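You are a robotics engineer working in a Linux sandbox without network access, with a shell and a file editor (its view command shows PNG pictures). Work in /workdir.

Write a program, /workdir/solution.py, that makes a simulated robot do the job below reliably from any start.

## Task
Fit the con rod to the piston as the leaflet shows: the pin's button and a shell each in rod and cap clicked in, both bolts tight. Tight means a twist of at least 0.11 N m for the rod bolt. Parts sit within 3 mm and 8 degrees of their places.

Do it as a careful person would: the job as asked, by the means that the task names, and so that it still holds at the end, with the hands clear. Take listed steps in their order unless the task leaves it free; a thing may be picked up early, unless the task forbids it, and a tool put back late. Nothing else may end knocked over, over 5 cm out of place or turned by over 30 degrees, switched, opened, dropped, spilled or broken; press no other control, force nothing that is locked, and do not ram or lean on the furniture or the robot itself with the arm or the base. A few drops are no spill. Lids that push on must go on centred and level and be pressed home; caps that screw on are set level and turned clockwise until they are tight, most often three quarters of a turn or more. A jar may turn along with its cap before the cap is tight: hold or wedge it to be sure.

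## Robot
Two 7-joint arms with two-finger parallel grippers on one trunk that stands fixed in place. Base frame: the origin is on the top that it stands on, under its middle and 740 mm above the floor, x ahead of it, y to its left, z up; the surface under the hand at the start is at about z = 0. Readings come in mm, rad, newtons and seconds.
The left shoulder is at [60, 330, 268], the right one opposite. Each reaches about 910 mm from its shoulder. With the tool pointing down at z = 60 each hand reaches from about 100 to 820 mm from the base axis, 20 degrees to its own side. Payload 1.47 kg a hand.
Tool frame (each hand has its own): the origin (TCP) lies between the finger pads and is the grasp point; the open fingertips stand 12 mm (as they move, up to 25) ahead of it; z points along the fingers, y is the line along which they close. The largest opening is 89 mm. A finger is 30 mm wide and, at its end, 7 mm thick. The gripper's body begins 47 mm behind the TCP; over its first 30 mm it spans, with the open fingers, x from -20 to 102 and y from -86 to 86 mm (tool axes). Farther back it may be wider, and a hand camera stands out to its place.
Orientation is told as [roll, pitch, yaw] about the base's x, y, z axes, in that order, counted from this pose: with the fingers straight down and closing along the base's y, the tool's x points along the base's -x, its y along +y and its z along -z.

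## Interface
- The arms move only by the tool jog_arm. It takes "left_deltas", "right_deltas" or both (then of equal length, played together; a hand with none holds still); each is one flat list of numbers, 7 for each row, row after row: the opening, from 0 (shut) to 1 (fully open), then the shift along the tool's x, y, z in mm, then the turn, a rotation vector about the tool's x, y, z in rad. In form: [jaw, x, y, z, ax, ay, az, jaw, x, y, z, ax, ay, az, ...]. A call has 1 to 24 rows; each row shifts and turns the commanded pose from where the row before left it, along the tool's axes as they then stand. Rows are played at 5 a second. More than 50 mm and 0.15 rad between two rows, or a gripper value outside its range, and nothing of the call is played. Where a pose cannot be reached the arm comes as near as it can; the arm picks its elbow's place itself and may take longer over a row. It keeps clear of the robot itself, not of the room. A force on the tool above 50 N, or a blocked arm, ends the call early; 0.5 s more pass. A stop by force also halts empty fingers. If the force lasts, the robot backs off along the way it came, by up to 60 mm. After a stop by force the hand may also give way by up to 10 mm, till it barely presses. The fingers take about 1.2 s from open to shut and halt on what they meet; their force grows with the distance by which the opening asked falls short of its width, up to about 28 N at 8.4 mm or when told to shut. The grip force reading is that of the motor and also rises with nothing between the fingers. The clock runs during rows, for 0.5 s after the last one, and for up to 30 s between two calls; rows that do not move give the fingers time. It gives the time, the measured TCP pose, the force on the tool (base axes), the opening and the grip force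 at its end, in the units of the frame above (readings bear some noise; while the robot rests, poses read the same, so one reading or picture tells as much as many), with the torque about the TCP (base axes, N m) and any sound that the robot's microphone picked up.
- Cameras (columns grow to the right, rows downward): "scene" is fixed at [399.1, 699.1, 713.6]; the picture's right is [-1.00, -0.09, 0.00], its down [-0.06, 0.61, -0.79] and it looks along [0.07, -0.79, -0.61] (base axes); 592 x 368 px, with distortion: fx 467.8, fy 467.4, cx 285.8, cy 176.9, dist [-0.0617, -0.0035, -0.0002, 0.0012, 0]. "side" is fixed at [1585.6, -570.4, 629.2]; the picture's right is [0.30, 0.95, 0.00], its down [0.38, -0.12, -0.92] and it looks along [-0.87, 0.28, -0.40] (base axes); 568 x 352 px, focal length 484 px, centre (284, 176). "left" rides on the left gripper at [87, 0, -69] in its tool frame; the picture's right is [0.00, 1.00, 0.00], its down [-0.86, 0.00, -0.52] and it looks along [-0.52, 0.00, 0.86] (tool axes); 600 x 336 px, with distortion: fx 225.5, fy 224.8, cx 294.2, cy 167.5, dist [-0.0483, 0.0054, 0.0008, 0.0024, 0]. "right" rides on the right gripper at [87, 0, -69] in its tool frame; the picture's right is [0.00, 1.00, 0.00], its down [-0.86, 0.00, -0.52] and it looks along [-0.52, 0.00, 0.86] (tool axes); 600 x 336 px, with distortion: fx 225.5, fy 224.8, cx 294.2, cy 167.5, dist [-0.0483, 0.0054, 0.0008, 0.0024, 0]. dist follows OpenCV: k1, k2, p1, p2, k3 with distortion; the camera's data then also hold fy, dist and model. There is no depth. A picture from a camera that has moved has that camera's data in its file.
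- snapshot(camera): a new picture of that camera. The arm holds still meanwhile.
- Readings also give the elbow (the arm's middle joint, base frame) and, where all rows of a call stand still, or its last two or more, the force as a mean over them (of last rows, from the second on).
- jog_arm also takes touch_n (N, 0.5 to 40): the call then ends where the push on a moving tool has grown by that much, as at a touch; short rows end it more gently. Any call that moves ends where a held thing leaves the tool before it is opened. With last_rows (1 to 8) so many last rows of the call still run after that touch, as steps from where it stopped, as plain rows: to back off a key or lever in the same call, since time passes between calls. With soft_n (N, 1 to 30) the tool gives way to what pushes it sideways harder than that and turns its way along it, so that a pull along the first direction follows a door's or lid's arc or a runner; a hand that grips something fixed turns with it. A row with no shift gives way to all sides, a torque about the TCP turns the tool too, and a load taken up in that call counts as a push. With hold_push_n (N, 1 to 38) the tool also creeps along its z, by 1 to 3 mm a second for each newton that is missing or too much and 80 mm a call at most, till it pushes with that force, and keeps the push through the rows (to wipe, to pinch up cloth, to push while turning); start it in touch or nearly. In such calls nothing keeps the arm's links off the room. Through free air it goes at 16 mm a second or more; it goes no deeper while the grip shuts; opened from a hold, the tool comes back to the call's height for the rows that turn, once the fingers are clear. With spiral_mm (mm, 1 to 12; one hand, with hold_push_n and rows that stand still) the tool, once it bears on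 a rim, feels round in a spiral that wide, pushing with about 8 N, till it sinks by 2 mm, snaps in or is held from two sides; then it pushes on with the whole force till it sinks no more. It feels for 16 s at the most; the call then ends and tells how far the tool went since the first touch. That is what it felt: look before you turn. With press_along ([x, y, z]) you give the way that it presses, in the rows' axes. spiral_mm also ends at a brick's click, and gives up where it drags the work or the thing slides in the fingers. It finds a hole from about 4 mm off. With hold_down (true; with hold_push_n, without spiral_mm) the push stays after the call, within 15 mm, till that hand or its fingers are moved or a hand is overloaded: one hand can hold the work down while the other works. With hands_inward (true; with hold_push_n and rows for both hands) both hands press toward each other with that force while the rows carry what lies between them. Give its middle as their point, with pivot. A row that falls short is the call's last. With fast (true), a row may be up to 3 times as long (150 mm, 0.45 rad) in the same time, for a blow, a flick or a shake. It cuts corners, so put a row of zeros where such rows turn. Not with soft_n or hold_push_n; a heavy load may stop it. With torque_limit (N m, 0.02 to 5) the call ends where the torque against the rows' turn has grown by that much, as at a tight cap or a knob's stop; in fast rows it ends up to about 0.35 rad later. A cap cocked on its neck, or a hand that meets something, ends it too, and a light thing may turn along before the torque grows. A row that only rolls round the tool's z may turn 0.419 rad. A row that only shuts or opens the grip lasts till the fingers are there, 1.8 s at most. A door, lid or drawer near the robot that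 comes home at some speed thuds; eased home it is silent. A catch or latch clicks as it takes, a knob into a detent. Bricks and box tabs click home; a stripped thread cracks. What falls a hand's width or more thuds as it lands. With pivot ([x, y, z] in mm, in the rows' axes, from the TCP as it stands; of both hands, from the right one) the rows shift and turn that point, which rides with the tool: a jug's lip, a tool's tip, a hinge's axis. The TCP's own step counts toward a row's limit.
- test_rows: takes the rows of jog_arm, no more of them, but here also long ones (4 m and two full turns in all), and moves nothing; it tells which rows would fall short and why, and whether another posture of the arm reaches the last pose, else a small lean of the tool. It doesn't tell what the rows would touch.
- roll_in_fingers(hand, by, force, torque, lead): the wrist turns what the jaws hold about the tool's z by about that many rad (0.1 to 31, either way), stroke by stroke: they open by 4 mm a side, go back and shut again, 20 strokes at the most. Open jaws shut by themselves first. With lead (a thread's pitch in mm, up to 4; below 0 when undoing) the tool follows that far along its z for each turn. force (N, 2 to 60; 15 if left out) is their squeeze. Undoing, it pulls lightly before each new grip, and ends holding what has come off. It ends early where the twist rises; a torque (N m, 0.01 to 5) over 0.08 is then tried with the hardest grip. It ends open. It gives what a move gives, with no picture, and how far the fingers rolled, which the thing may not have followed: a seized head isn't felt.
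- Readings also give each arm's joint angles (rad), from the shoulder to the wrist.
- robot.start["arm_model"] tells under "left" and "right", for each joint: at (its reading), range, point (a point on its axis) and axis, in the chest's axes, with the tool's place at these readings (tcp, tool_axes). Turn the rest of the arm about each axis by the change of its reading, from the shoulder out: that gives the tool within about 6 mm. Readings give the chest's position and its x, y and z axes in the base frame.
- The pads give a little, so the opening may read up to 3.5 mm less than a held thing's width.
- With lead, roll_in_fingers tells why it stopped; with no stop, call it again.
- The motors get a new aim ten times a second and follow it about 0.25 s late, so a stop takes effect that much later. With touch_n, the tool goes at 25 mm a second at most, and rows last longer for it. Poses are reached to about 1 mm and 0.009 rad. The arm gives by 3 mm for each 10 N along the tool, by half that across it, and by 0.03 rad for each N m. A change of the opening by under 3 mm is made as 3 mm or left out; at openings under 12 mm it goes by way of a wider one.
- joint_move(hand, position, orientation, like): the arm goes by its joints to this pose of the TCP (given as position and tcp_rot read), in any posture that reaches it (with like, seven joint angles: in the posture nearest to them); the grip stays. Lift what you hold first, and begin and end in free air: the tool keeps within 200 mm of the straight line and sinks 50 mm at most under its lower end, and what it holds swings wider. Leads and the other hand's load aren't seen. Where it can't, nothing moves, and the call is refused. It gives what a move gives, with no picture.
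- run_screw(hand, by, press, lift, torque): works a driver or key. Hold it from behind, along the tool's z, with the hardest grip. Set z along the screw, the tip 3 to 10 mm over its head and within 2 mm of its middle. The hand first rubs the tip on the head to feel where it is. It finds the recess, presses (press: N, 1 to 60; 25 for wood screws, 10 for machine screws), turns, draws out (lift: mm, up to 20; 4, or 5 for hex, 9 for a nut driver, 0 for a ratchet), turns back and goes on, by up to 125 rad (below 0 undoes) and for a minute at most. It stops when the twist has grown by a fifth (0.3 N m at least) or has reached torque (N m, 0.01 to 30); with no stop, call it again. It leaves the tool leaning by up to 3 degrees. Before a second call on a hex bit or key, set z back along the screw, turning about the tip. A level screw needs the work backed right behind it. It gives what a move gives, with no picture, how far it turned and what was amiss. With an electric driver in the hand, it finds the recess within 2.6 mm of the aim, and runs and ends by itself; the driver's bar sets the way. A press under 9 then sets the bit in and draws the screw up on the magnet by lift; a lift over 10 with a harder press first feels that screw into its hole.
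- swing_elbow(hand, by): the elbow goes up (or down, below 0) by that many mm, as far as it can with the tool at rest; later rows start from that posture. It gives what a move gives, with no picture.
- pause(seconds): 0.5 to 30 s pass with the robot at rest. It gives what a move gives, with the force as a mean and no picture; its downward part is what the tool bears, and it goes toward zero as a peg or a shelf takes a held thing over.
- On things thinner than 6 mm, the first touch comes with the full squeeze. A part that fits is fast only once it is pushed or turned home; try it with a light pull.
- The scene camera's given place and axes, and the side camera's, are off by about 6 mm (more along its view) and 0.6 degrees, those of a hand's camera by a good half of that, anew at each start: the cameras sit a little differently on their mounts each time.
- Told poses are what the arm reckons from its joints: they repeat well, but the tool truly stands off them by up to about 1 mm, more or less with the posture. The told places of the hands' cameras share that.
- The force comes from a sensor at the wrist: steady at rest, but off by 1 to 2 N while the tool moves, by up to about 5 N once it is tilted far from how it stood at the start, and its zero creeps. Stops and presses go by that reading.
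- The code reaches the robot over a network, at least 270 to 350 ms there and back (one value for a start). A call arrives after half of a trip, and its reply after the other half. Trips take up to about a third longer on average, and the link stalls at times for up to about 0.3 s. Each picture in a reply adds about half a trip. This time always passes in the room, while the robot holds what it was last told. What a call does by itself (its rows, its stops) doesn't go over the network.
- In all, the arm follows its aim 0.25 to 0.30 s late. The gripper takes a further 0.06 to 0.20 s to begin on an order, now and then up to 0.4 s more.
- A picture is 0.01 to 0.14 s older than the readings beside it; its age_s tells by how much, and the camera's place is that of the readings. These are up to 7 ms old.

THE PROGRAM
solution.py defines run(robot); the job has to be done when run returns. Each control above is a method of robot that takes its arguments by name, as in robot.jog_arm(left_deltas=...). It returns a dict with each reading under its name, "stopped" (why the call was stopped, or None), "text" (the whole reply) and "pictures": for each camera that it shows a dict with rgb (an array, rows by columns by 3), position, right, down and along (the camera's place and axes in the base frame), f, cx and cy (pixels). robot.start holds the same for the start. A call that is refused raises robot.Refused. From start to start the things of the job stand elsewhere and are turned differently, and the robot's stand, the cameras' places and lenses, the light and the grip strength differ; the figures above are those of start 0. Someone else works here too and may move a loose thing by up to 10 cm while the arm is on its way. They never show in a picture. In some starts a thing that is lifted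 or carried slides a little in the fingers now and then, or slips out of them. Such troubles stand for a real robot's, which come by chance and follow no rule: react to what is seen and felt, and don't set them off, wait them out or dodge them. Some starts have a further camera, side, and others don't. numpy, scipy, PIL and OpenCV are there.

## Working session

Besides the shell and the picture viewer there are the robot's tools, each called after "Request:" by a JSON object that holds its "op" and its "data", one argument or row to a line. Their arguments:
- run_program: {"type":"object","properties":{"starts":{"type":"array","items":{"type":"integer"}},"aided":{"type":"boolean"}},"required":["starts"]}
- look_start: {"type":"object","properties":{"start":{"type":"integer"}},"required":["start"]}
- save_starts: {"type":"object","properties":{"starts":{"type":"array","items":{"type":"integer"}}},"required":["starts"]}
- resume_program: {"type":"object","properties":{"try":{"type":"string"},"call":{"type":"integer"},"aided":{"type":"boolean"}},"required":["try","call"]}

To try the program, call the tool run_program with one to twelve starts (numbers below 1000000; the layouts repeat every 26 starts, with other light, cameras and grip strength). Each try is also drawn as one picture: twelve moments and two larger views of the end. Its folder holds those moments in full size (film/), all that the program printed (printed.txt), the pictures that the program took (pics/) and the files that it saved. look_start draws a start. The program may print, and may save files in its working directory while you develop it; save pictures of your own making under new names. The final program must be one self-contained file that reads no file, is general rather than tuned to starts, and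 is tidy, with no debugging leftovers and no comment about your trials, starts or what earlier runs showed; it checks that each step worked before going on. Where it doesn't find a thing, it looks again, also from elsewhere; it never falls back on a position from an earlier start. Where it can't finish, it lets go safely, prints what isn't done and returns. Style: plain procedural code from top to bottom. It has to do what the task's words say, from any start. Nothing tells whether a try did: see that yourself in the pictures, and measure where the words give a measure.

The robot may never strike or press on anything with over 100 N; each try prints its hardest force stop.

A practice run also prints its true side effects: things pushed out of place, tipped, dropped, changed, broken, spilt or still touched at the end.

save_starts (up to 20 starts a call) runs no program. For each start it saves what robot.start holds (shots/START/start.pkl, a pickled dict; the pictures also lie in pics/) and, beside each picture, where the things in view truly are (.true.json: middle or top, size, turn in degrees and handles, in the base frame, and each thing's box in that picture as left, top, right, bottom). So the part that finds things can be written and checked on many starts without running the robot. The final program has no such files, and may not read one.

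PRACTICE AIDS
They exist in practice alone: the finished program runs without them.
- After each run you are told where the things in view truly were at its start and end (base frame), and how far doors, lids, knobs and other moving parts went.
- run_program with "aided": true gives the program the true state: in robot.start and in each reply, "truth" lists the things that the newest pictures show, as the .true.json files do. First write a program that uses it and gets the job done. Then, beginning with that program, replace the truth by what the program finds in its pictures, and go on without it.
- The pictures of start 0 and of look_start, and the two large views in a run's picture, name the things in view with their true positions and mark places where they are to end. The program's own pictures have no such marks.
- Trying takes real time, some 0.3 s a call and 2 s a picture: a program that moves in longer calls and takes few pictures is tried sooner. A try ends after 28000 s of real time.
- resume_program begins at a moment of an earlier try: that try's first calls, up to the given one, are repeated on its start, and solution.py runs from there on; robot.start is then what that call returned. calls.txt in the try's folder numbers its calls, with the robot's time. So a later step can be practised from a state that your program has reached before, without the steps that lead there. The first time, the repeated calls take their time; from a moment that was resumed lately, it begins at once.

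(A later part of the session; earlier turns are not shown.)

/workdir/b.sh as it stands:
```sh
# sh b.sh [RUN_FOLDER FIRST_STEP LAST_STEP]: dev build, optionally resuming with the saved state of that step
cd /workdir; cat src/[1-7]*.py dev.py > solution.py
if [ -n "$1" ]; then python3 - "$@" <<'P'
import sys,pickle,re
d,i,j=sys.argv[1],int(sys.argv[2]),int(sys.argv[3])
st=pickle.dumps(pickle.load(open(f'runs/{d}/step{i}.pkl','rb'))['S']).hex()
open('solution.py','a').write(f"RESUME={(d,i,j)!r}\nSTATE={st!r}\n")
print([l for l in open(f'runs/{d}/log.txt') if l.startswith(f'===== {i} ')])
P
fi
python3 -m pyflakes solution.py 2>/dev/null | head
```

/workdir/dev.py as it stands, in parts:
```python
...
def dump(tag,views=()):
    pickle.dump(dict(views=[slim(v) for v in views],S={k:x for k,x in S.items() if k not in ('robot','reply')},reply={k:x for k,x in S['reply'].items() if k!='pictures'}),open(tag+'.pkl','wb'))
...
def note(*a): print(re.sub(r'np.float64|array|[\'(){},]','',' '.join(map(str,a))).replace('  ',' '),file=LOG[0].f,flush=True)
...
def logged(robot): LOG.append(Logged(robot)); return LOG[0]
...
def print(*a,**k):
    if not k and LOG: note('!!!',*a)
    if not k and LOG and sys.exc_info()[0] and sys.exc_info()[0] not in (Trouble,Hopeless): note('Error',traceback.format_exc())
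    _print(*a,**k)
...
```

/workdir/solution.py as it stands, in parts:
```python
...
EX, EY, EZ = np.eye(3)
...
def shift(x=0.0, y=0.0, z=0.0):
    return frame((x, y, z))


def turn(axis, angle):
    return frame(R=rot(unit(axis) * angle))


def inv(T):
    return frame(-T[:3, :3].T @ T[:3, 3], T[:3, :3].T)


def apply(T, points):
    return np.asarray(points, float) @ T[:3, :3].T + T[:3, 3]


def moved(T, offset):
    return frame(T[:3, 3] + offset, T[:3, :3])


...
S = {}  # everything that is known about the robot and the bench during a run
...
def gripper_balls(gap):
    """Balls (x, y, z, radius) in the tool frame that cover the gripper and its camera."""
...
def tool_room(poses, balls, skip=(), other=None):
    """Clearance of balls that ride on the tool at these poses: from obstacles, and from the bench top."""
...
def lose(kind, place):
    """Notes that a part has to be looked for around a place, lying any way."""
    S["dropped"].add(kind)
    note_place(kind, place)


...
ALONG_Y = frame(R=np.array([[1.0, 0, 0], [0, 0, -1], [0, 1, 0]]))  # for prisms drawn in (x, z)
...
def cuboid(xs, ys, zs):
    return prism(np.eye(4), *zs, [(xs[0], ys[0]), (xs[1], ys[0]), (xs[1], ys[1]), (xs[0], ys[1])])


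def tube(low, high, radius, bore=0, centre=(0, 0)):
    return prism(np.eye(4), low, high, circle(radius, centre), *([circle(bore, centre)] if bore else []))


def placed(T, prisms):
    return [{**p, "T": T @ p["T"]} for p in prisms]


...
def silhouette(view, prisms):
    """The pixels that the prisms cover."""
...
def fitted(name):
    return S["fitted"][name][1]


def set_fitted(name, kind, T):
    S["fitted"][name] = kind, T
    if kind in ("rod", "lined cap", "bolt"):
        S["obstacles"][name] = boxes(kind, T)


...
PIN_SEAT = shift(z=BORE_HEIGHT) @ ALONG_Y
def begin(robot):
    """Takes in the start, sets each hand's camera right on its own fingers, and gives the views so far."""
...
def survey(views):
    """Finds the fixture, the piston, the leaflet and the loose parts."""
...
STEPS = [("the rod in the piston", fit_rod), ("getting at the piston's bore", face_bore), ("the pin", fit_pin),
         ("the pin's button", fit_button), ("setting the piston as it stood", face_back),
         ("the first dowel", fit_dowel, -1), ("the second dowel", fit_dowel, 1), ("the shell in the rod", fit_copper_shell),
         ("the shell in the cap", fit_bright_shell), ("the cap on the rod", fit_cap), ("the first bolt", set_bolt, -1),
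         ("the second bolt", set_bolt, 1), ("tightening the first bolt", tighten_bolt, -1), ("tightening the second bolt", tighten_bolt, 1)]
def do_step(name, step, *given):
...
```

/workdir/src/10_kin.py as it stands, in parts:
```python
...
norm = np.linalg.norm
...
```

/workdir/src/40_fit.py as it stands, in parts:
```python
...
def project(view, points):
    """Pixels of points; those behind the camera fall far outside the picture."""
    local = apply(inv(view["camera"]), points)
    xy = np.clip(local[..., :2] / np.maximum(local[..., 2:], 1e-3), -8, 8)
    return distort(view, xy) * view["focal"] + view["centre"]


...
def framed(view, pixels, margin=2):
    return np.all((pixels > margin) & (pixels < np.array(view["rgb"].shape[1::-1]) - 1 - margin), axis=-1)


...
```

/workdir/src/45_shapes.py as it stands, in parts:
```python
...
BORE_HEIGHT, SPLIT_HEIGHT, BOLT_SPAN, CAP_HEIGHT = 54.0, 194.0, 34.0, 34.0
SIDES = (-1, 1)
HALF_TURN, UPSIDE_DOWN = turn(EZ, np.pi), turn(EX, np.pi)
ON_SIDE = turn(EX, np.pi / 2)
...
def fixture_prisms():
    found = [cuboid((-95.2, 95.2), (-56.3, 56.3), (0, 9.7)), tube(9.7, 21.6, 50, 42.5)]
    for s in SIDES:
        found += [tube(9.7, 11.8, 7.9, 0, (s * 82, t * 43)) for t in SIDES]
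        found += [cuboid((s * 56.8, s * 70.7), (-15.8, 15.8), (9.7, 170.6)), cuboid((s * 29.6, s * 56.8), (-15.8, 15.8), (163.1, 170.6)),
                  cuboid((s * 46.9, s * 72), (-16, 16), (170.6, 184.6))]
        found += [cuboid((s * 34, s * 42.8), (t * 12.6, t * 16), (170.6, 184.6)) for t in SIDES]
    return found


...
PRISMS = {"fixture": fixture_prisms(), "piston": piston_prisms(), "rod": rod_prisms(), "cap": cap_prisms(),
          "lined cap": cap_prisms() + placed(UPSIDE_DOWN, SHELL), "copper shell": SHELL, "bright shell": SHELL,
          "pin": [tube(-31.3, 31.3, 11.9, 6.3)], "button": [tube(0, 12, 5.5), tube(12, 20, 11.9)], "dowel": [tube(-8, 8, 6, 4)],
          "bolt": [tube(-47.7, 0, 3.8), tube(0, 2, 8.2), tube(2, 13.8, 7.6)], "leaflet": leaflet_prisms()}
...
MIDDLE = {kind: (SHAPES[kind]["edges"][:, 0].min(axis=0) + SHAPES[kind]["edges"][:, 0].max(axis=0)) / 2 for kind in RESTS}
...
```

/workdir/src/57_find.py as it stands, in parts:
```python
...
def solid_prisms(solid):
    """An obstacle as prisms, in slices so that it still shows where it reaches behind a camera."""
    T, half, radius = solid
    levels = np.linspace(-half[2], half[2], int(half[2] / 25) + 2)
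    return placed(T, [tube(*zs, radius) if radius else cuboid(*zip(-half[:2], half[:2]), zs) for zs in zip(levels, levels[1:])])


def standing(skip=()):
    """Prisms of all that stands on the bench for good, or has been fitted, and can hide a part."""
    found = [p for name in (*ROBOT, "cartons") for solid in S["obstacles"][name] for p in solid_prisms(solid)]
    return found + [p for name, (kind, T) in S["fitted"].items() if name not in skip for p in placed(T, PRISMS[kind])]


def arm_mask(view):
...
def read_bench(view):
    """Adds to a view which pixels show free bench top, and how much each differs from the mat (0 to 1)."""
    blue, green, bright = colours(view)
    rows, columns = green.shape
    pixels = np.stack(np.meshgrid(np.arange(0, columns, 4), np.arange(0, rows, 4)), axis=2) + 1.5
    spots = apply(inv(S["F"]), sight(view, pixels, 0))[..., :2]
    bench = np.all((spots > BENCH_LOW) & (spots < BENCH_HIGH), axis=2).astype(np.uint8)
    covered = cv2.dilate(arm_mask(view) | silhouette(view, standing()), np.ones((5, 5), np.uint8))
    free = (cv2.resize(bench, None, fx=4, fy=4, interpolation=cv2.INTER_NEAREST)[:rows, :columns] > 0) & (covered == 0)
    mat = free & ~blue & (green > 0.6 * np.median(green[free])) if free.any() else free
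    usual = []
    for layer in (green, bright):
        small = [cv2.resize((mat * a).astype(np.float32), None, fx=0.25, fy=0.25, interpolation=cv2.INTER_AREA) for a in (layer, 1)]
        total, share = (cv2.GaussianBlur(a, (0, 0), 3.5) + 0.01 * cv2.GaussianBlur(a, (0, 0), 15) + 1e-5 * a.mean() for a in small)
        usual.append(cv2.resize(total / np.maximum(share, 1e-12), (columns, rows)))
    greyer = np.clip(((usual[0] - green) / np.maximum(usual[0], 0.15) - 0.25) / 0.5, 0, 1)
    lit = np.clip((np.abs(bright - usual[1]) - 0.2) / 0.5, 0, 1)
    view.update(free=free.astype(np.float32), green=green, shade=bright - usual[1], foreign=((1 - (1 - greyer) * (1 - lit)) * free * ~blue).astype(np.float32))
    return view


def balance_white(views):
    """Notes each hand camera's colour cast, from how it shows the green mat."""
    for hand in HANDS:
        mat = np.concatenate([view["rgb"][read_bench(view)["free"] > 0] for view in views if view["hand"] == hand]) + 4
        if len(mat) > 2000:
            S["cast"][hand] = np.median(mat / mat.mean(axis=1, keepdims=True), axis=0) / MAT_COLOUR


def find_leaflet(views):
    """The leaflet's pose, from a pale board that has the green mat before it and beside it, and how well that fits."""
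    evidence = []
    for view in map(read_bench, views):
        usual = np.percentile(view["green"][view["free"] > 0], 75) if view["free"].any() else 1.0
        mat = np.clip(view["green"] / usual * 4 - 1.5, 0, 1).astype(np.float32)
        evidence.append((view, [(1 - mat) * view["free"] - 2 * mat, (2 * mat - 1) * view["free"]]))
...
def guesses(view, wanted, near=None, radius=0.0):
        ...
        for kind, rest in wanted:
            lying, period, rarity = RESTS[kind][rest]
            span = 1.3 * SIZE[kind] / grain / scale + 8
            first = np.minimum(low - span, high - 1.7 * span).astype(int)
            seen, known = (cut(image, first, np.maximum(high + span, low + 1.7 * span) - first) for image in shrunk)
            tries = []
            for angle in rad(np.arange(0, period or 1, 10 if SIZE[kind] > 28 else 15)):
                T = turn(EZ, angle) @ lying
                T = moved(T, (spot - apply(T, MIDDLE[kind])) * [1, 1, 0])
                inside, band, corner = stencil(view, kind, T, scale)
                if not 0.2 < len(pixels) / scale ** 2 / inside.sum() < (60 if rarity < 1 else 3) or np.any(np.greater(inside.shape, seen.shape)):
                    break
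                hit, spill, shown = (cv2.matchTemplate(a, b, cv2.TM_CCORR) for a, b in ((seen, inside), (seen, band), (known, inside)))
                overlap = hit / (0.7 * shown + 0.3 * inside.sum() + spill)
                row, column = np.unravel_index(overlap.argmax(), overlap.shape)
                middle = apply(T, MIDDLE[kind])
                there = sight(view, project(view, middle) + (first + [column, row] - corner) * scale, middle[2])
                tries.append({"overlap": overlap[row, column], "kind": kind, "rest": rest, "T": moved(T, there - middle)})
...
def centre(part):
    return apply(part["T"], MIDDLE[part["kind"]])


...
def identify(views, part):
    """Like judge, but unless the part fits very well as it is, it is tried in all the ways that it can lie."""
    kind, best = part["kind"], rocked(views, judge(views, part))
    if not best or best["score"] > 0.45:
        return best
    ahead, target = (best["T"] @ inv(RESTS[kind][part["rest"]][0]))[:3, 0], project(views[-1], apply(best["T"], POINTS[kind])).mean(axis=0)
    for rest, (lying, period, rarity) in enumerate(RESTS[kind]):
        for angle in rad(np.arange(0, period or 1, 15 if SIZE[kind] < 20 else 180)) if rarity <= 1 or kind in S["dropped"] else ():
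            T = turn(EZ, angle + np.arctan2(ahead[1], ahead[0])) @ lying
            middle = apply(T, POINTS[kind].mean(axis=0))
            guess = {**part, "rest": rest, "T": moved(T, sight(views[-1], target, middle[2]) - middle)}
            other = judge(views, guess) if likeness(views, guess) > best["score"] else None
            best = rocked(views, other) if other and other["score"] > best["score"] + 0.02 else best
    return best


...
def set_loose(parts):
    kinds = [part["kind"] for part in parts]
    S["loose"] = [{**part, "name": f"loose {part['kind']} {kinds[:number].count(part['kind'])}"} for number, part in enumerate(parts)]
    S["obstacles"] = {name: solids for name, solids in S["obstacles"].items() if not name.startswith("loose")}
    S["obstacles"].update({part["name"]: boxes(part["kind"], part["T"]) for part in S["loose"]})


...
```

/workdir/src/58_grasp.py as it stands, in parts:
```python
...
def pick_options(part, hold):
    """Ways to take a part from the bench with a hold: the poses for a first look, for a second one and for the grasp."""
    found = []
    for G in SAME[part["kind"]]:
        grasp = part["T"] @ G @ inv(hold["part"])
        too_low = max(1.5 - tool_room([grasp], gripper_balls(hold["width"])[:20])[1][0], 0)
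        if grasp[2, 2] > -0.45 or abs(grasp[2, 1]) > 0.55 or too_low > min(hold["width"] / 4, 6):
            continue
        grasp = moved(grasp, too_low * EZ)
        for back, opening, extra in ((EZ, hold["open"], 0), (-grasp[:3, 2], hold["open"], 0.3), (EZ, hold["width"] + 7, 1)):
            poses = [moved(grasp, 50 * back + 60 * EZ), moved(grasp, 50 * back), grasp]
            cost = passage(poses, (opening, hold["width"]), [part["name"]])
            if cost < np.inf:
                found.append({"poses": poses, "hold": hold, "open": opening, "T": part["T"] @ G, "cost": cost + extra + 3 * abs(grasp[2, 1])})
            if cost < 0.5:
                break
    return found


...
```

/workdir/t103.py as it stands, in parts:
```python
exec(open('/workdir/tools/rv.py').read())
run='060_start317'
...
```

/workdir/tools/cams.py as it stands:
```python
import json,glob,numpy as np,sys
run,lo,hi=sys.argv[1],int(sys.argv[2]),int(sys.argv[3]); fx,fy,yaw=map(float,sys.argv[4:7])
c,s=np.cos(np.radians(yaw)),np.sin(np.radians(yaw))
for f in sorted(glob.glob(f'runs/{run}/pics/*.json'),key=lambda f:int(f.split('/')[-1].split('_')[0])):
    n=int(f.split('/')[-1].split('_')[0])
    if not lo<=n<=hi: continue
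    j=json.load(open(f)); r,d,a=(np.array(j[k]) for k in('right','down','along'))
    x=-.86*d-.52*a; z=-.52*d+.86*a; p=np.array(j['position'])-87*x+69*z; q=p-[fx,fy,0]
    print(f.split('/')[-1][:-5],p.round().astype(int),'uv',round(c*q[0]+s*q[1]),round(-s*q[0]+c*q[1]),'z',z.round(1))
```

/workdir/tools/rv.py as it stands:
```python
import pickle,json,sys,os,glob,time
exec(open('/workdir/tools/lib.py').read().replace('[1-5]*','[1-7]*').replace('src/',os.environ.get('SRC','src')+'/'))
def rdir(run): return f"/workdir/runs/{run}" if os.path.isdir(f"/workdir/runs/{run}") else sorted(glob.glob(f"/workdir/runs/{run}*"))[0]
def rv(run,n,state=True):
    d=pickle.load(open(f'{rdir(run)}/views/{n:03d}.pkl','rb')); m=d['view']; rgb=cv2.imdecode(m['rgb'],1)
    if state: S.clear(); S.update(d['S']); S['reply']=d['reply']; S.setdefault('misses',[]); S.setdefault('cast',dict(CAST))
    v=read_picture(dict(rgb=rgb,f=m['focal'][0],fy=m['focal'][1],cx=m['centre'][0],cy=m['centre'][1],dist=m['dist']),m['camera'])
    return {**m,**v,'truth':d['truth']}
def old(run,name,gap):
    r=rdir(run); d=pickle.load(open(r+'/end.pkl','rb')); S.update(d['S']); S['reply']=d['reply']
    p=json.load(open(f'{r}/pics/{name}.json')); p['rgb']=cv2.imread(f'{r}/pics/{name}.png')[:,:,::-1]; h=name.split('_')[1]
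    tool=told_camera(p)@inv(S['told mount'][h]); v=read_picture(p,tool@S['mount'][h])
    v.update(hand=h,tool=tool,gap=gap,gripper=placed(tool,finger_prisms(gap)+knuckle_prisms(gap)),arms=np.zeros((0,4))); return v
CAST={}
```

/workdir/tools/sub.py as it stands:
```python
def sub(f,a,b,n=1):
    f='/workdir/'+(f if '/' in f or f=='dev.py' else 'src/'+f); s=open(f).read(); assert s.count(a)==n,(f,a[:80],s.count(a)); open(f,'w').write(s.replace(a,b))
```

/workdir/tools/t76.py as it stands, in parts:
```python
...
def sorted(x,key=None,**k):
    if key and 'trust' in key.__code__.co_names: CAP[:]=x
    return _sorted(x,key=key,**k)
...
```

```bash
cd /workdir && cat src/65_fit_in.py
```

```text
# ----------------------------------------------------------------------------------------------
# Putting parts into their seats
# ----------------------------------------------------------------------------------------------
# How far each thing in the fixture may have shifted and turned since it was last seen, along and about its own axes.
PLAY = {"fixture": ((0, 0, 0), (0, 0, 0)), "piston": ((0.3, 0.3, 0), (0, 0, 1.0)), "rod": ((0.5, 0.7, 0.5), (0.4, 0.4, 1.0)),
        "pin": ((0.3, 0.3, 1.0), (0, 0, 0)), "lined cap": ((0.5, 0.5, 0.5), (0.5, 0.5, 1.0))}
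# For each part: the push at which its way in ends (N), how far beyond that end it is told to go, and how far short it may stop (mm).
STROKES = {"rod": (6, 5, 9), "pin": (6, 0, 4), "button": (5, 3, 5.5), "dowel": (4, 3, 2.5), "copper shell": (4, 3, 2.5),
           "bright shell": (4, 3, 2.5), "lined cap": (7, 5, 2.5), "bolt": (5, 0, 8)}
BOSS_PLAY, PIN_PLAY = rad(4.8), rad(1.5)  # how far the rod turns before the piston follows, without the pin and with it
LEADING = {**{kind: (0, 0, 0) for kind in STROKES}, "pin": (0, 0, -31.3), "dowel": (0, 0, -8), "bolt": (0, 0, -47.7)}


def fitted(name):
    return S["fitted"][name][1]


def set_fitted(name, kind, T):
    S["fitted"][name] = kind, T
    if kind in ("rod", "lined cap", "bolt"):
        S["obstacles"][name] = boxes(kind, T)


def fitted_prisms(but=None):
    return [p for name, (kind, T) in S["fitted"].items() if name not in ("leaflet", but) for p in placed(T, PRISMS[kind])]


def refresh(view):
    """Fits the things in the fixture to a view, and gives the shift by which this arm in this posture sees them all."""
    names = [name for name in PLAY if name in S["fitted"]]
    blocks = [freedoms(view["tool"][:3, 3], np.eye(3), (0.8, 0.8, 0.8), (0.15, 0.15, 0.15))]
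    blocks += [freedoms(fitted(name)[:3, 3], fitted(name)[:3, :3], *PLAY[name]) for name in names]

    def only(*numbers):
        return np.concatenate([ways * (number in numbers) for number, ways in enumerate(blocks)])

    sights = [(view, SHAPES[name], fitted(name), only(0, number), view["gripper"] + fitted_prisms(name)) for number, name in enumerate(names, 1)]
    amount, quality = max((align(sights, search) for search in (False, True)), key=lambda found: found[1])
    if quality < 0.15:
        return np.eye(4)
    for number, name in enumerate(names, 1):
        set_fitted(name, name, displaced(fitted(name), amount @ only(number)))
    return displaced(view["tool"], amount @ only(0)) @ inv(view["tool"])


def in_fixture(name, offset):
    """A seat on a thing in the fixture: a function that gives its pose, as a view shows it if one is passed."""
    return lambda view=None: (refresh(view) if view else np.eye(4)) @ fitted(name) @ offset


def in_cap(view=None):
    """The seat of the shell in the cap, which lies level on the bench."""
    cap = find("cap")
    if view:
        level = lying("cap", 0, centre(cap), np.arctan2(cap["T"][1, 0], cap["T"][0, 0]))
        seen = judge([read_bench(view)], {**cap, "T": level["T"]}, may_lean=False)
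        if seen and seen["score"] < 0.12:
            review([view], centre(cap), 130)
            raise Trouble("the cap is not where it was")
        set_loose([seen if seen and part is cap else part for part in S["loose"]])
    return known("cap")["T"] @ UPSIDE_DOWN


def feel(hand, way, push, radius):
    """Presses along a way and feels round in a spiral until what the hand holds sinks in."""
    play(hand, [np.r_[S["jaw"][hand], np.zeros(6)]] * 2, hold_push_n=push, spiral_mm=radius, press_along=(way @ pose(hand)[:3, :3]).tolist())
    S["aim"][hand] = pose(hand)


def snapped():
    return any("snap" in sound or "click" in sound for sound in S["heard"])


def lead_in(hand, kind, seat, spin):
    """Aims what a hand holds at its seat and leads it in; tells whether it went in, or else draws it back."""
    way, (push, beyond, slack) = WAYS[kind], STROKES[kind]
    there = seat()

    def tool_at(station):
        return there @ spin @ station @ inv(S["held"][hand]["part"])

    def short():
        return (inv(there) @ pose(hand) @ S["held"][hand]["part"])[2, 3] - way[-1][2, 3]

    for attempt in range(3):
        for _ in range(3):
            glide(hand, tool_at(way[0]), step=12, touch_n=12)
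            there = seat(examine(hand))
            if np.all(np.less(gap_between(pose(hand), tool_at(way[0])), (3, 0.06))):
                break
        glide(hand, tool_at(way[0]))
        if len(way) > 2 and line(hand, tool_at(way[1]), step=8, touch_n=6):
            continue
        settle(hand, tool_at(way[-2]), apply(S["held"][hand]["part"], LEADING[kind]))
        play(hand, rows_between(hand, tool_at(way[-2]), tool_at(shift(z=-beyond) @ way[-1]), 3), touch_n=push)
        if short() > slack and kind != "rod":
            feel(hand, -there[:3, 2], push + 2, 2.5 + attempt)
        for firm in (12, 17) if kind == "button" and short() <= slack else ():
            if not snapped():
                line(hand, moved(pose(hand), -(firm + 6) * there[:3, 2]), step=2, touch_n=firm)
        if short() <= slack:
            return True
        glide(hand, moved(commanded(hand), (way[-2][2, 3] - way[-1][2, 3] - short() + 6) * there[:3, 2]), step=6)
    glide(hand, tool_at(way[0]), step=12)
    return False


def may_be_in(kind, seat):
    """Whether a part that has left the fingers was right above its seat then, or well inside one that lies level."""
    place = apply(inv(seat), S["places"][kind][0]) - MIDDLE[kind]
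    halfway = (WAYS[kind][-2][2, 3] + WAYS[kind][-1][2, 3]) / 2
    return norm(place[:2]) < 10 + SIZE[kind] / 8 and (seat[2, 2] > 0.9 or place[2] < halfway)


def insert(name, kind, seat):
    """Fetches a part, leads it into its seat, lets go and notes where it was left.

    A part that will not go in is put down, to be taken anew. If one slips out at its seat, the next press tells whether it fell in."""
    option = fetch(kind, seat())
    hand, S["heard"] = option["hand"], []
    try:
        went_in = lead_in(take_up(option), kind, seat, option["turn"])
    except Trouble:
        if hand in S["held"] or not may_be_in(kind, seat()):
            raise
        went_in = True
    if not went_in:
        glide(hand, option["poses"][0], step=12)
        put_down(hand, prospects(kind, seat()))
        raise Trouble(f"the {kind} did not go into its seat")
    left_at = inv(seat()) @ pose(hand) @ S["held"][hand]["part"] if hand in S["held"] else WAYS[kind][-1]
    let_go(hand, option["hold"]["open"])
    set_fitted(name, kind, seat() @ shift(z=left_at[2, 3]))
    S["to fit"].remove(kind)
    glide(hand, pose(hand) @ shift(z=-55), step=12)


def missing(name):
    """Notes that a part is not in its seat after all, and gives the trouble to raise."""
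    kind, T = S["fitted"].pop(name)
    S["obstacles"].pop(name, None)
    S["to fit"].append(kind)
    lose(kind, T[:3, 3])
    return Trouble(f"the {kind} is not in its seat")


def press(name, kind, seat, tips, push):
    """Inserts a part if it is not there yet, and presses shut fingertips on it along its seat's axis; tells how far short of its place it then is."""
    if name not in S["fitted"]:
        insert(name, kind, seat)
    way = [shift(z=max((inv(seat()) @ fitted(name))[2, 3], 0) + 9), shift()]
    turns = SPINS[kind] if kind in ROUND else [np.eye(4)]
    option = cheapest([{**o, "cost": o["cost"] + hold["cost"]} for hold in tips for o in place_options(seat(), turns, way, hold, S["fitted"])])
    if not option:
        raise Hopeless(f"no hand gets to the {kind} to press it")
    set_gap(option["hand"], 0)
    hand, first = take_up(option), option["poses"][0]
    there = seat(look(hand))
    aim, end = (there @ option["turn"] @ station @ inv(option["hold"]["part"]) for station in way)
    glide(hand, aim, step=12, touch_n=12)
    settle(hand, aim)
    near, deep = (moved(end, height * there[:3, 2]) for height in (6, -push - 3))
    if not play(hand, rows_between(hand, aim, near, 2.5), touch_n=push):
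        play(hand, rows_between(hand, near, deep, max(1.2, (push + 10) / 23)), touch_n=push)
    short = (pose(hand)[:3, 3] - end[:3, 3]) @ there[:3, 2]
    set_fitted(name, kind, seat() @ shift(z=max(short, 0)))
    glide(hand, aim, first, step=10)
    if short < -4:
        raise missing(name)
    return short


def push_home(name, kind, seat, tips, pushes):
    """Presses a part, more firmly each time, until it stands home."""
    if all(press(name, kind, seat, tips, push) > 2.8 for push in pushes):
        raise Hopeless(f"the {kind} does not go home")
    set_fitted(name, kind, seat())


def clicks_in(kind, seat, tips, push):
    """Presses a part, and tells whether it has been heard to snap in and stands home."""
    home = press(kind, kind, seat, tips, push) < 3 and snapped()
    if home:
        set_fitted(kind, kind, seat())
    return home


def turned_round():
    """Whether the piston stands the other way round than it did at first."""
    return (inv(S["F"]) @ fitted("piston"))[0, 0] < 0


def has_rod(hand):
    return reading(hand, "finger_gap") > 17


def lower_rod(hand, down):
    """Sets the rod down on its rests, and tells whether it got there or has slipped down onto them.

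    A piston that hangs on it may land on the rim of its ring; it is then lifted again and swung a little aside."""
    for attempt in range(12):
        aim = frame(down[:3, 3], rot(0.004 * min(attempt, 4) * heading(2.4 * attempt)) @ down[:3, :3])
        line(hand, moved(aim, 18 * EZ), step=4, touch_n=30)
        settle(hand, moved(aim, 18 * EZ))
        if has_rod(hand):
            line(hand, moved(aim, -4 * EZ), step=2, touch_n=14)
        if has_rod(hand) and pose(hand)[2, 3] > down[2, 3] + 2.5:
            feel(hand, -EZ, 8, 3)
        if not has_rod(hand) or pose(hand)[2, 3] < down[2, 3] + 2.5:
            return True
    return False


def turn_round():
    """Lifts the rod off its rests by its big end, turns it half round and sets it down again; the piston goes along.

    Without the pin, the small end drives the piston between its bosses, with some play that has to be made up for."""
    seat, hold = in_fixture("rod", np.eye(4)), holds((0, 0, -25.4), EY, -EZ, 11, 24, (0,), margin=5)[0]
    options = []
    for half in (np.pi, -np.pi):
        angles = [*np.linspace(0, half, 4), half + np.sign(half) * (PIN_PLAY if "pin" in S["fitted"] else BOSS_PLAY), half]
        way = [shift(z=60), shift(), *[shift(z=18) @ turn(EZ, angle) for angle in angles], HALF_TURN, shift(z=60) @ HALF_TURN]
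        for G in SPINS["rod"]:
            poses = [seat() @ G @ station @ inv(hold["part"]) for station in way]
            options.append({"poses": poses, "cost": passage(poses, [hold["width"]], ASSEMBLY)})
    option = cheapest(options)
    if not option:
        raise Hopeless("no hand gets to the rod to turn it")
    set_gap(option["hand"], hold["open"])
    hand, planned = take_up(option), seat()
    above, grasp, *turning, down, _ = seat(look(hand)) @ inv(planned) @ np.array(option["poses"])
    glide(hand, above, blend(above, grasp, 0.7))
    settle(hand, blend(above, grasp, 0.7))
    if line(hand, grasp, step=4, touch_n=5) or abs(set_gap(hand, 0) - hold["width"] + 1) > 4:
        set_gap(hand, hold["open"])
        line(hand, above)
        raise Trouble("the fingers did not get hold of the rod")
    for _ in range(2):
        line(hand, turning[0], step=4, touch_n=30)
    if has_rod(hand):
        stopped = line(hand, *turning[1:], torque_limit=1.0)
        if stopped and has_rod(hand):
            line(hand, turning[0])
    end = min((grasp, down), key=lambda T: gap_between(pose(hand), T)[1])
    seated = gap_between(pose(hand), end)[1] < 0.1 and lower_rod(hand, end)
    slipped = not has_rod(hand)
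    set_gap(hand, hold["open"])
    line(hand, moved(pose(hand), 60 * EZ), step=12)
    if not seated:
        raise Hopeless("the rod does not go back onto its rests")
    if end is down:
        for name in {"piston", "rod", "pin", "button"} & set(S["fitted"]):
            set_fitted(name, name, S["F"] @ HALF_TURN @ inv(S["F"]) @ fitted(name))
    if slipped or end is grasp:
        raise Trouble("the rod has left the fingers" if slipped else "the rod could not be turned")


def tighten(name, seat):
    """Turns a bolt down by its head, and tells whether the twist rose to what is asked."""
    hold = holds((0, 0, 13.8), EX, -EZ, 11, 15, (0,), margin=6)[0]
    option = cheapest(place_options(seat(), SPINS["bolt"], [shift(z=45), shift()], hold, [name]))
    if not option:
        raise Hopeless(f"no hand gets to the {name}")
    set_gap(option["hand"], hold["open"])
    hand = take_up(option)
    glide(hand, option["poses"][1])
    there = seat(look(hand))
    proud = (inv(seat()) @ fitted(name))[2, 3]
    grasp = there @ option["turn"] @ inv(hold["part"])
    glide(hand, moved(grasp, (proud + 22) * EZ))
    settle(hand, moved(grasp, (proud + 22) * EZ))
    for _ in range(5):
        line(hand, frame(grasp[:3, 3] + proud * EZ, commanded(hand)[:3, :3]), step=3, touch_n=5)
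        reply = call("roll_in_fingers", hand=hand, by=20, force=15, torque=0.16, lead=1.25)
        S["aim"][hand], S["jaw"][hand] = pose(hand), reading(hand, "finger_gap") / FULL_GAP
        tight = "rose to the torque" in (reply["stopped"] or "")
        set_gap(hand, hold["open"])
        if tight:
            break
        proud = max(proud - 3.2, 0)
    glide(hand, moved(pose(hand), 50 * EZ), step=12)
    return tight
```

```bash
cd /workdir && awk '$1>=340 && $1<=470 {printf "%s:%s ", $1, substr($4,1,3)}' runs/082_start403/calls.txt; echo; python3 tools/cams.py 082_start403 360 470 382 -184 135
```

```text
340:jog 341:jog 342:joi 343:joi 344:joi 345:joi 346:jog 347:sna 348:jog 349:sna 350:jog 351:jog 352:jog 353:jog 354:sna 355:joi 356:joi 357:joi 358:joi 359:joi 360:joi 361:pau 362:joi 363:joi 364:joi 365:joi 366:joi 367:joi 368:jog 369:sna 370:joi 371:joi 372:joi 373:joi 374:joi 375:joi 376:sna 377:joi 378:sna 379:joi 380:joi 381:sna 382:joi 383:joi 384:joi 385:joi 386:joi 387:joi 388:joi 389:joi 390:jog 391:sna 392:joi 393:joi 394:joi 395:joi 396:joi 397:joi 398:joi 399:joi 400:joi 401:sna 402:joi 403:joi 404:joi 405:joi 406:joi 407:sna 408:joi 409:joi 410:joi 411:joi 412:joi 413:sna 414:joi 415:joi 416:sna 417:joi 418:joi 419:joi 420:sna 421:joi 422:joi 423:joi 424:joi 425:sna 426:joi 427:joi 428:joi 429:joi 430:sna 431:joi 432:joi 433:joi 434:joi 435:sna 436:joi 437:sna 438:joi 439:joi 440:joi 441:joi 442:sna 443:joi 444:joi 445:joi 446:joi 447:sna 448:joi 449:joi 450:joi 451:joi 452:joi 453:joi 454:joi 455:joi 456:sna 457:joi 458:joi 459:joi 460:joi 461:joi 462:sna 463:joi 464:joi 465:sna 466:joi 467:joi 468:joi 469:joi 470:joi 
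372_right [ 405 -208  242] uv -34 1 z [ 0. -0. -1.]
381_right [ 405 -209  293] uv -34 1 z [ 0. -0. -1.]
394_right [ 234 -259  147] uv 51 157 z [-0.4  0.  -0.9]
396_right [ 234 -258   87] uv 52 157 z [-0.4  0.  -0.9]
401_right [ 233 -258  104] uv 52 158 z [-0.4  0.  -0.9]
417_right [ 206 -135  195] uv 159 90 z [ 0.4 -0.4 -0.9]
424_right [ 374 -335  266] uv -101 113 z [-0.   0.2 -1. ]
426_right [ 337 -259  267] uv -21 85 z [-0.2 -0.  -1. ]
429_right [ 304 -297  196] uv -25 135 z [ 0.   0.5 -0.9]
440_left [194  68 216] uv 311 -45 z [-0.7 -0.7 -0.3]
450_right [209 -96 195] uv 184 60 z [-0.5  0.  -0.9]
457_right [ 237 -134  196] uv 137 67 z [ 0.5 -0.  -0.9]
463_right [ 329 -255  267] uv -12 88 z [-0.2 -0.  -1. ]
466_right [435 -14 195] uv 83 -157 z [-0.5 -0.  -0.9]
470_right [ 431 -328  195] uv -137 67 z [ 0.   0.5 -0.9]
```

```bash
cd /workdir && python3 - <<'P'
exec(open('tools/sub.py').read())
sub('45_shapes.py','''SIDES = (-1, 1)
''','''PLATE, PLATE_TOP = (95.2, 56.3), 9.7  # half the size of the fixture's base plate, and its height
SIDES = (-1, 1)
''')
sub('45_shapes.py','''    found = [cuboid((-95.2, 95.2), (-56.3, 56.3), (0, 9.7)), tube(9.7, 21.6, 50, 42.5)]
    for s in SIDES:
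        found += [tube(9.7, 11.8, 7.9, 0, (s * 82, t * 43)) for t in SIDES]
        found += [cuboid((s * 56.8, s * 70.7), (-15.8, 15.8), (9.7, 170.6)),''','''    found = [cuboid(*np.outer(PLATE, SIDES), (0, PLATE_TOP)), tube(PLATE_TOP, 21.6, 50, 42.5)]
    for s in SIDES:
        found += [tube(PLATE_TOP, 11.8, 7.9, 0, (s * 82, t * 43)) for t in SIDES]
        found += [cuboid((s * 56.8, s * 70.7), (-15.8, 15.8), (PLATE_TOP, 170.6)),''')
sub('57_find.py','''foreign=((1 - (1 - greyer) * (1 - lit)) * free * ~blue).astype(np.float32))
    return view
''','''foreign=((1 - (1 - greyer) * (1 - lit)) * free * ~blue).astype(np.float32))
    return read_plate(view, bright) if S["dropped"] & set(S["to fit"]) else view


def read_plate(view, bright):
    """Adds the top of the fixture's base plate to what a view shows of the bench, since a fallen part may lie there."""
    above = standing(["fixture"]) + placed(S["F"], PRISMS["fixture"][1:]) + [p for solid in S["obstacles"]["posts"][1:5] for p in solid_prisms(solid)]
    top = silhouette(view, placed(S["F"], [cuboid(*np.outer(PLATE, SIDES), (PLATE_TOP, PLATE_TOP))]))
    top = cv2.erode(top & ~(arm_mask(view) | silhouette(view, above)), np.ones((5, 5), np.uint8)) > 0
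    if top.sum() > 200:
        view["free"][top], view["foreign"][top] = 1, np.clip((np.abs(bright[top] - np.median(bright[top])) - 0.15) / 0.3, 0, 1)
    return view


def level_at(spot):
    """The height of what a part lies on at a spot: the fixture's base plate or the bench."""
    return PLATE_TOP * np.all(np.abs(apply(inv(S["F"]), spot)[:2]) < PLATE)
''')
sub('57_find.py','''                T = moved(T, (spot - apply(T, MIDDLE[kind])) * [1, 1, 0])
                inside,''','''                T = moved(T, (spot - apply(T, MIDDLE[kind])) * [1, 1, 0] + level_at(spot) * EZ)
                inside,''')
sub('57_find.py','''            T = turn(EZ, angle + np.arctan2(ahead[1], ahead[0])) @ lying
''','''            T = shift(z=level_at(centre(best))) @ turn(EZ, angle + np.arctan2(ahead[1], ahead[0])) @ lying
''')
sub('58_grasp.py','''        too_low = max(1.5 - tool_room([grasp], gripper_balls(hold["width"])[:20])[1][0], 0)
''','''        too_low = max(1.5 + 1.1 * level_at(centre(part)) - tool_room([grasp], gripper_balls(hold["width"])[:20])[1][0], 0)
''')
P
cat > mk403.py <<'P'

def run(robot):
    robot=logged(robot)
    try:
        survey(begin(robot))
        F=S['F']
        set_fitted('rod','rod',F@shift(z=SPLIT_HEIGHT)); set_fitted('pin','pin',fitted('piston')@PIN_SEAT); set_fitted('button','button',fitted('piston')@shift(0,-21.3,BORE_HEIGHT)@ALONG_Y)
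        set_fitted('dowel -1','dowel',fitted('rod')@shift(-BOLT_SPAN,0,2))
        for k in ('rod','pin','button','dowel'): S['to fit'].remove(k)
        set_loose([p for p in S['loose'] if p['kind'] in S['to fit'] and p['kind']!='dowel'])
        lose('dowel',apply(F,(60,60,240)))
        do_step(*STEPS[6])
    except Hopeless as e: print('HOPELESS',e)
    finally: note('===== end'); dump('end')
P
sh b.sh; cat mk403.py >> solution.py
```

```text
(no output)
```

Request:
{"op": "resume_program", "data": {
  "try": "082_start403",
  "call": 1004,
  "aided": true
}}

```text
start 403: the program crashed; ended at 1907 s after 0 calls; force stops 0; side effects: none; picture: runs/083_start403/film.png
truly, at the start (base frame, mm): con rod middle [666.0, -241.0, 12.0], turned 31.0 degrees; gudgeon pin middle [312.0, 0.0, 26.0], turned 135.0 degrees; rod cap middle [377.0, -348.0, 17.0], turned -173.0 degrees; ring dowel middle [234.0, -258.0, 8.0], turned 28.0 degrees; pin button middle [312.0, -99.0, 9.0], turned -96.0 degrees; copper bearing shell middle [784.0, -334.0, 13.0], turned -167.0 degrees; bright bearing shell middle [452.0, -84.0, 13.0], turned -42.0 degrees; rod bolt middle [157.0, -139.0, 6.0], turned 91.0 degrees; rod bolt middle [279.0, 174.0, 6.0], turned 159.0 degrees; leaflet middle [323.0, -609.0, 133.0], turned 114.0 degrees; slipper piston middle [382.0, -184.0, 45.0], turned 135.0 degrees
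truly, at the end (base frame, mm): con rod middle [382.0, -185.0, 115.0], turned -45.0 degrees; gudgeon pin middle [381.0, -184.0, 53.0], turned 135.0 degrees; rod cap middle [375.0, -348.0, 17.0], turned -172.0 degrees; ring dowel middle [406.0, -209.0, 196.0], turned -17.0 degrees; pin button middle [404.0, -161.0, 54.0], turned 135.0 degrees; copper bearing shell middle [784.0, -334.0, 13.0], turned -167.0 degrees; bright bearing shell middle [452.0, -84.0, 13.0], turned -42.0 degrees; rod bolt middle [157.0, -139.0, 6.0], turned 91.0 degrees; rod bolt middle [279.0, 174.0, 6.0], turned 159.0 degrees; leaflet middle [323.0, -609.0, 133.0], turned 114.0 degrees
Traceback (most recent call last):
  File "solution.py", line 2596, in run
    survey(begin(robot))
           ~~~~~^^^^^^^
  File "solution.py", line 2311, in begin
    S["told mount"] = {hand: inv(pose(hand)) @ told_camera(pictures[hand]) for hand in HANDS}
                                                           ~~~~~~~~^^^^^^
KeyError: 'left'
```

```bash
cd /workdir && sed -i 's/^    try:$/    robot.start={**robot.start,"pictures":{c:robot.snapshot(camera=c)["pictures"][c] for c in ("left","right","scene")}}\n    try:/' mk403.py && sh b.sh; cat mk403.py >> solution.py
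```

```text
(no output)
```

Request:
{"op": "resume_program", "data": {
  "try": "082_start403",
  "call": 1004,
  "aided": true
}}

```text
start 403: the program ran to its end; ended at 6175 s after 2196 calls; force stops 0; side effects: none; picture: runs/084_start403/film.png
truly, at the start (base frame, mm): con rod middle [666.0, -241.0, 12.0], turned 31.0 degrees; gudgeon pin middle [312.0, 0.0, 26.0], turned 135.0 degrees; rod cap middle [377.0, -348.0, 17.0], turned -173.0 degrees; ring dowel middle [234.0, -258.0, 8.0], turned 28.0 degrees; pin button middle [312.0, -99.0, 9.0], turned -96.0 degrees; copper bearing shell middle [784.0, -334.0, 13.0], turned -167.0 degrees; bright bearing shell middle [452.0, -84.0, 13.0], turned -42.0 degrees; rod bolt middle [157.0, -139.0, 6.0], turned 91.0 degrees; rod bolt middle [279.0, 174.0, 6.0], turned 159.0 degrees; leaflet middle [323.0, -609.0, 133.0], turned 114.0 degrees; slipper piston middle [382.0, -184.0, 45.0], turned 135.0 degrees
truly, at the end (base frame, mm): con rod middle [382.0, -185.0, 115.0], turned -45.0 degrees; rod cap middle [375.0, -348.0, 17.0], turned -172.0 degrees; ring dowel middle [406.0, -209.0, 196.0], turned -17.0 degrees; pin button middle [404.0, -161.0, 54.0], turned 135.0 degrees; copper bearing shell middle [784.0, -334.0, 13.0], turned -167.0 degrees; bright bearing shell middle [452.0, -84.0, 13.0], turned -42.0 degrees; rod bolt middle [157.0, -139.0, 6.0], turned 91.0 degrees; rod bolt middle [279.0, 174.0, 6.0], turned 159.0 degrees; parts carton middle [-226.0, -170.0, 35.0], turned 132.0 degrees; parts carton middle [-390.0, -8.0, 35.0], turned 140.0 degrees; leaflet middle [323.0, -609.0, 133.0], turned 114.0 degrees
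the second dowel: the dowel lay where no hand could take it; trying again
the second dowel: the dowel lay where no hand could take it; trying again
the second dowel: the dowel is not where it was; trying again
the second dowel: the dowel lay where no hand could take it; trying again
the second dowel: the dowel lay where no hand could take it; trying again
the second dowel: the dowel lay where no hand could take it; trying again
the second dowel: the left hand did not arrive (out of reach); trying again
a view is left out: the left arm was stopped on its way
the second dowel: the dowel lay where no hand could take it; trying again
the second dowel: the dowel is not where it was; trying again
the second dowel: the dowel lay where no hand could take it; trying again
the second dowel: the dowel lay where no hand could take it; trying again
the second dowel: the dowel lay where no hand could take it; trying again
the second dowel: the dowel lay where no hand could take it; trying again
the second dowel: the right arm found no way; trying again
the second dowel: the dowel lay where no hand could take it; trying again
the second dowel: the dowel is not where it was; trying again
the second dowel: the dowel lay where no hand could take it; trying again
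the second dowel: the dowel lay where no hand could take it; trying again
the second dowel: the dowel is not where it was; trying again
the second dowel: the dowel lay where no hand could take it; trying again
HOPELESS it failed too often
```

```bash
cd /workdir && cp v/clean_082.py solution.py; grep -nE '!!!|drag_clear|# identify|=====' runs/084_start403/log.txt | cut -c1-170 | head -70; grep -E '# review' runs/084_start403/log.txt | cut -c1-150 | head -12
```

```text
49:===== 6 the second dowel call 47 49s
68:  # drag_clear dowel [ 339. -119.  16.] 
69:!!! the second dowel: the dowel lay where no hand could take it; trying again
232:  # drag_clear dowel [ 340. -115.  18.] 
233:!!! the second dowel: the dowel lay where no hand could take it; trying again
314:!!! the second dowel: the dowel is not where it was; trying again
341:  # drag_clear dowel [ -5. -62.  6.] 
342:!!! the second dowel: the dowel lay where no hand could take it; trying again
374:  # drag_clear dowel [-237. -13.  8.] 14s
375:!!! the second dowel: the dowel lay where no hand could take it; trying again
386:  # drag_clear dowel [-55. 50.  8.] 
387:!!! the second dowel: the dowel lay where no hand could take it; trying again
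605:!!! the second dowel: the left hand did not arrive out of reach; trying again
608:!!! a view is left out: the left arm was stopped on its way
615:  # drag_clear dowel [-30. 49.  6.] 
616:!!! the second dowel: the dowel lay where no hand could take it; trying again
818:!!! the second dowel: the dowel is not where it was; trying again
826:  # drag_clear dowel [ -6. -61.  6.] 
827:!!! the second dowel: the dowel lay where no hand could take it; trying again
989:  # drag_clear dowel [ 338. -118.  18.] 
990:!!! the second dowel: the dowel lay where no hand could take it; trying again
1212:  # drag_clear dowel [ 337. -117.  16.] 
1213:!!! the second dowel: the dowel lay where no hand could take it; trying again
1502:  # drag_clear dowel [ 338. -119.  16.] 
1503:!!! the second dowel: the dowel lay where no hand could take it; trying again
1559:!!! the second dowel: the right arm found no way; trying again
1560:  # drag_clear dowel [-91. -21.  8.] 
1561:!!! the second dowel: the dowel lay where no hand could take it; trying again
1804:!!! the second dowel: the dowel is not where it was; trying again
1839:  # drag_clear dowel [-31. 53.  8.] 
1840:!!! the second dowel: the dowel lay where no hand could take it; trying again
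2013:  # drag_clear dowel [ 338. -112.  18.] 
2014:!!! the second dowel: the dowel lay where no hand could take it; trying again
2290:!!! the second dowel: the dowel is not where it was; trying again
2496:  # drag_clear dowel [-187.  33.  8.] 11s
2497:!!! the second dowel: the dowel lay where no hand could take it; trying again
2498:!!! HOPELESS it failed too often
2499:===== end
  # review [cap0 50 bol0 53 cop0 51 bol0 49 bri0 13] 12s
  # review [cap0 51 bol0 41 bol0 25 cop0 25 bri0 13] 
  # review [cap0 53 bol0 42 bol0 25 cop0 25 bri0 24] 
  # review [bol0 60 cap0 52 bri0 39 bol0 25 cop0 25 dow1 16] 
  # review [bol0 62 bri0 44 cap0 25 bol0 25 cop0 25] 
  # review [bri0 67 bol0 58 bol0 25 cop0 25 cap0 10 dow1 10] 
  # review [cap0 53 bol0 39 bol0 25 bri0 25 cop0 25 dow1 10] 
  # review [cap0 53 bol0 38 bol0 25 bri0 25 cop0 25 dow1 10] 
  # review [bol0 58 cap0 51 bri0 38 bol0 25 cop0 25 dow1 16] 
  # review [bri0 64 bol0 56 cap0 25 bol0 25 cop0 25] 
  # review [cap0 52 bol0 53 bri0 45 bol0 25 cop0 25] 
  # review [cap0 52 cop0 46 bri0 38 bol0 25 bol0 25 dow0 10] 
```

```bash
cd /workdir && sed -n 49,70p runs/084_start403/log.txt | cut -c1-150; ls runs/084_start403/views | head -20; cat > t104.py <<'P'
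exec(open('/workdir/tools/rv.py').read())
run='084_start403'
ns=sorted(int(f[:-4]) for f in os.listdir(f'runs/{run}/views'))
ims=[]
P=np.array([337.,-115,17])
for n in ns[:130]:
    v=rv(run,n)
    if 'F' not in S or not S['dropped']: continue
    px=project(v,P); d=norm(P-v['camera'][:3,3])
    if not framed(v,px,30) or d>330: continue
    read_bench(v); h=int(70*225/d)
    cr=lambda a:cv2.resize(cv2.getRectSubPix(a.astype(np.uint8),(2*h,2*h),tuple(map(float,px))),(210,210),interpolation=cv2.INTER_NEAREST)
    a=cr(255*(v['rgb'][...,::-1]/255)**.7); b=cr(np.dstack([v['free']*120,v['foreign']*255,v['foreign']*255]))
    cv2.putText(a,str(n),(4,16),0,0.5,(0,255,255),1); ims.append(np.hstack([a,b]))
    if len(ims)==12: break
while len(ims)%3: ims.append(ims[0]*0)
cv2.imwrite('v/a.png',np.vstack([np.hstack(ims[i:i+3]) for i in range(0,len(ims),3)]))
P
python3 t104.py
```

```text
===== 6 the second dowel call 47 49s
48 joint r [383.0 -216.7 296.6] f [0.7 0.2 -0.9] g 88.7  dq 0.00
49 joint r [389.7 -348.2 278.0] f [0.4 0.5 -0.7] g 88.7  dq 0.01
50 joint r [390.5 -347.8 217.7] f [0.7 0.3 -0.6] g 88.7  dq 0.01
51 snapshot right
  # review [cap0 51 bol0 41 bol0 25 cop0 25 bri0 13] 
52 joint r [384.9 -337.3 241.0] f [0.4 0.0 -0.4] g 88.7  dq 0.04
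53 joint r [378.8 -333.1 253.1] f [0.4 0.1 -0.3] g 88.7  dq 0.09
54 joint r [372.4 -340.1 258.6] f [0.0 -0.2 -0.2] g 88.7  dq 0.07
55 joint r [366.3 -358.1 266.3] f [0.1 -0.3 -0.2] g 88.7  dq 0.01
56 snapshot right
  # review [cap0 53 bol0 42 bol0 25 cop0 25 bri0 24] 
57 joint r [499.4 -206.5 360.8] f [0.7 0.3 -0.1] g 88.7  dq 0.04
58 joint r [505.2 -124.0 427.6] f [1.1 0.9 -0.4] g 88.7  dq 0.02
59 joint r [425.9 -103.9 359.0] f [1.0 0.7 -0.5] g 88.7  dq 0.07
60 joint r [237.3 -134.9 255.8] f [0.4 0.2 -0.3] g 88.7  dq 0.01
61 joint r [237.2 -134.3 196.1] f [0.2 -0.3 0.3] g 88.7  dq 0.01
62 snapshot right
  # review [bol0 60 cap0 52 bri0 39 bol0 25 cop0 25 dow1 16] 
  # drag_clear dowel [ 339. -119.  16.] 
!!! the second dowel: the dowel lay where no hand could take it; trying again
63 joint r [237.2 -134.7 255.8] f [0.2 0.3 -0.2] g 88.7  dq 0.01
006.pkl
008.pkl
011.pkl
013.pkl
017.pkl
023.pkl
027.pkl
035.pkl
040.pkl
047.pkl
051.pkl
056.pkl
062.pkl
072.pkl
078.pkl
085.pkl
090.pkl
096.pkl
1010.pkl
1016.pkl
```

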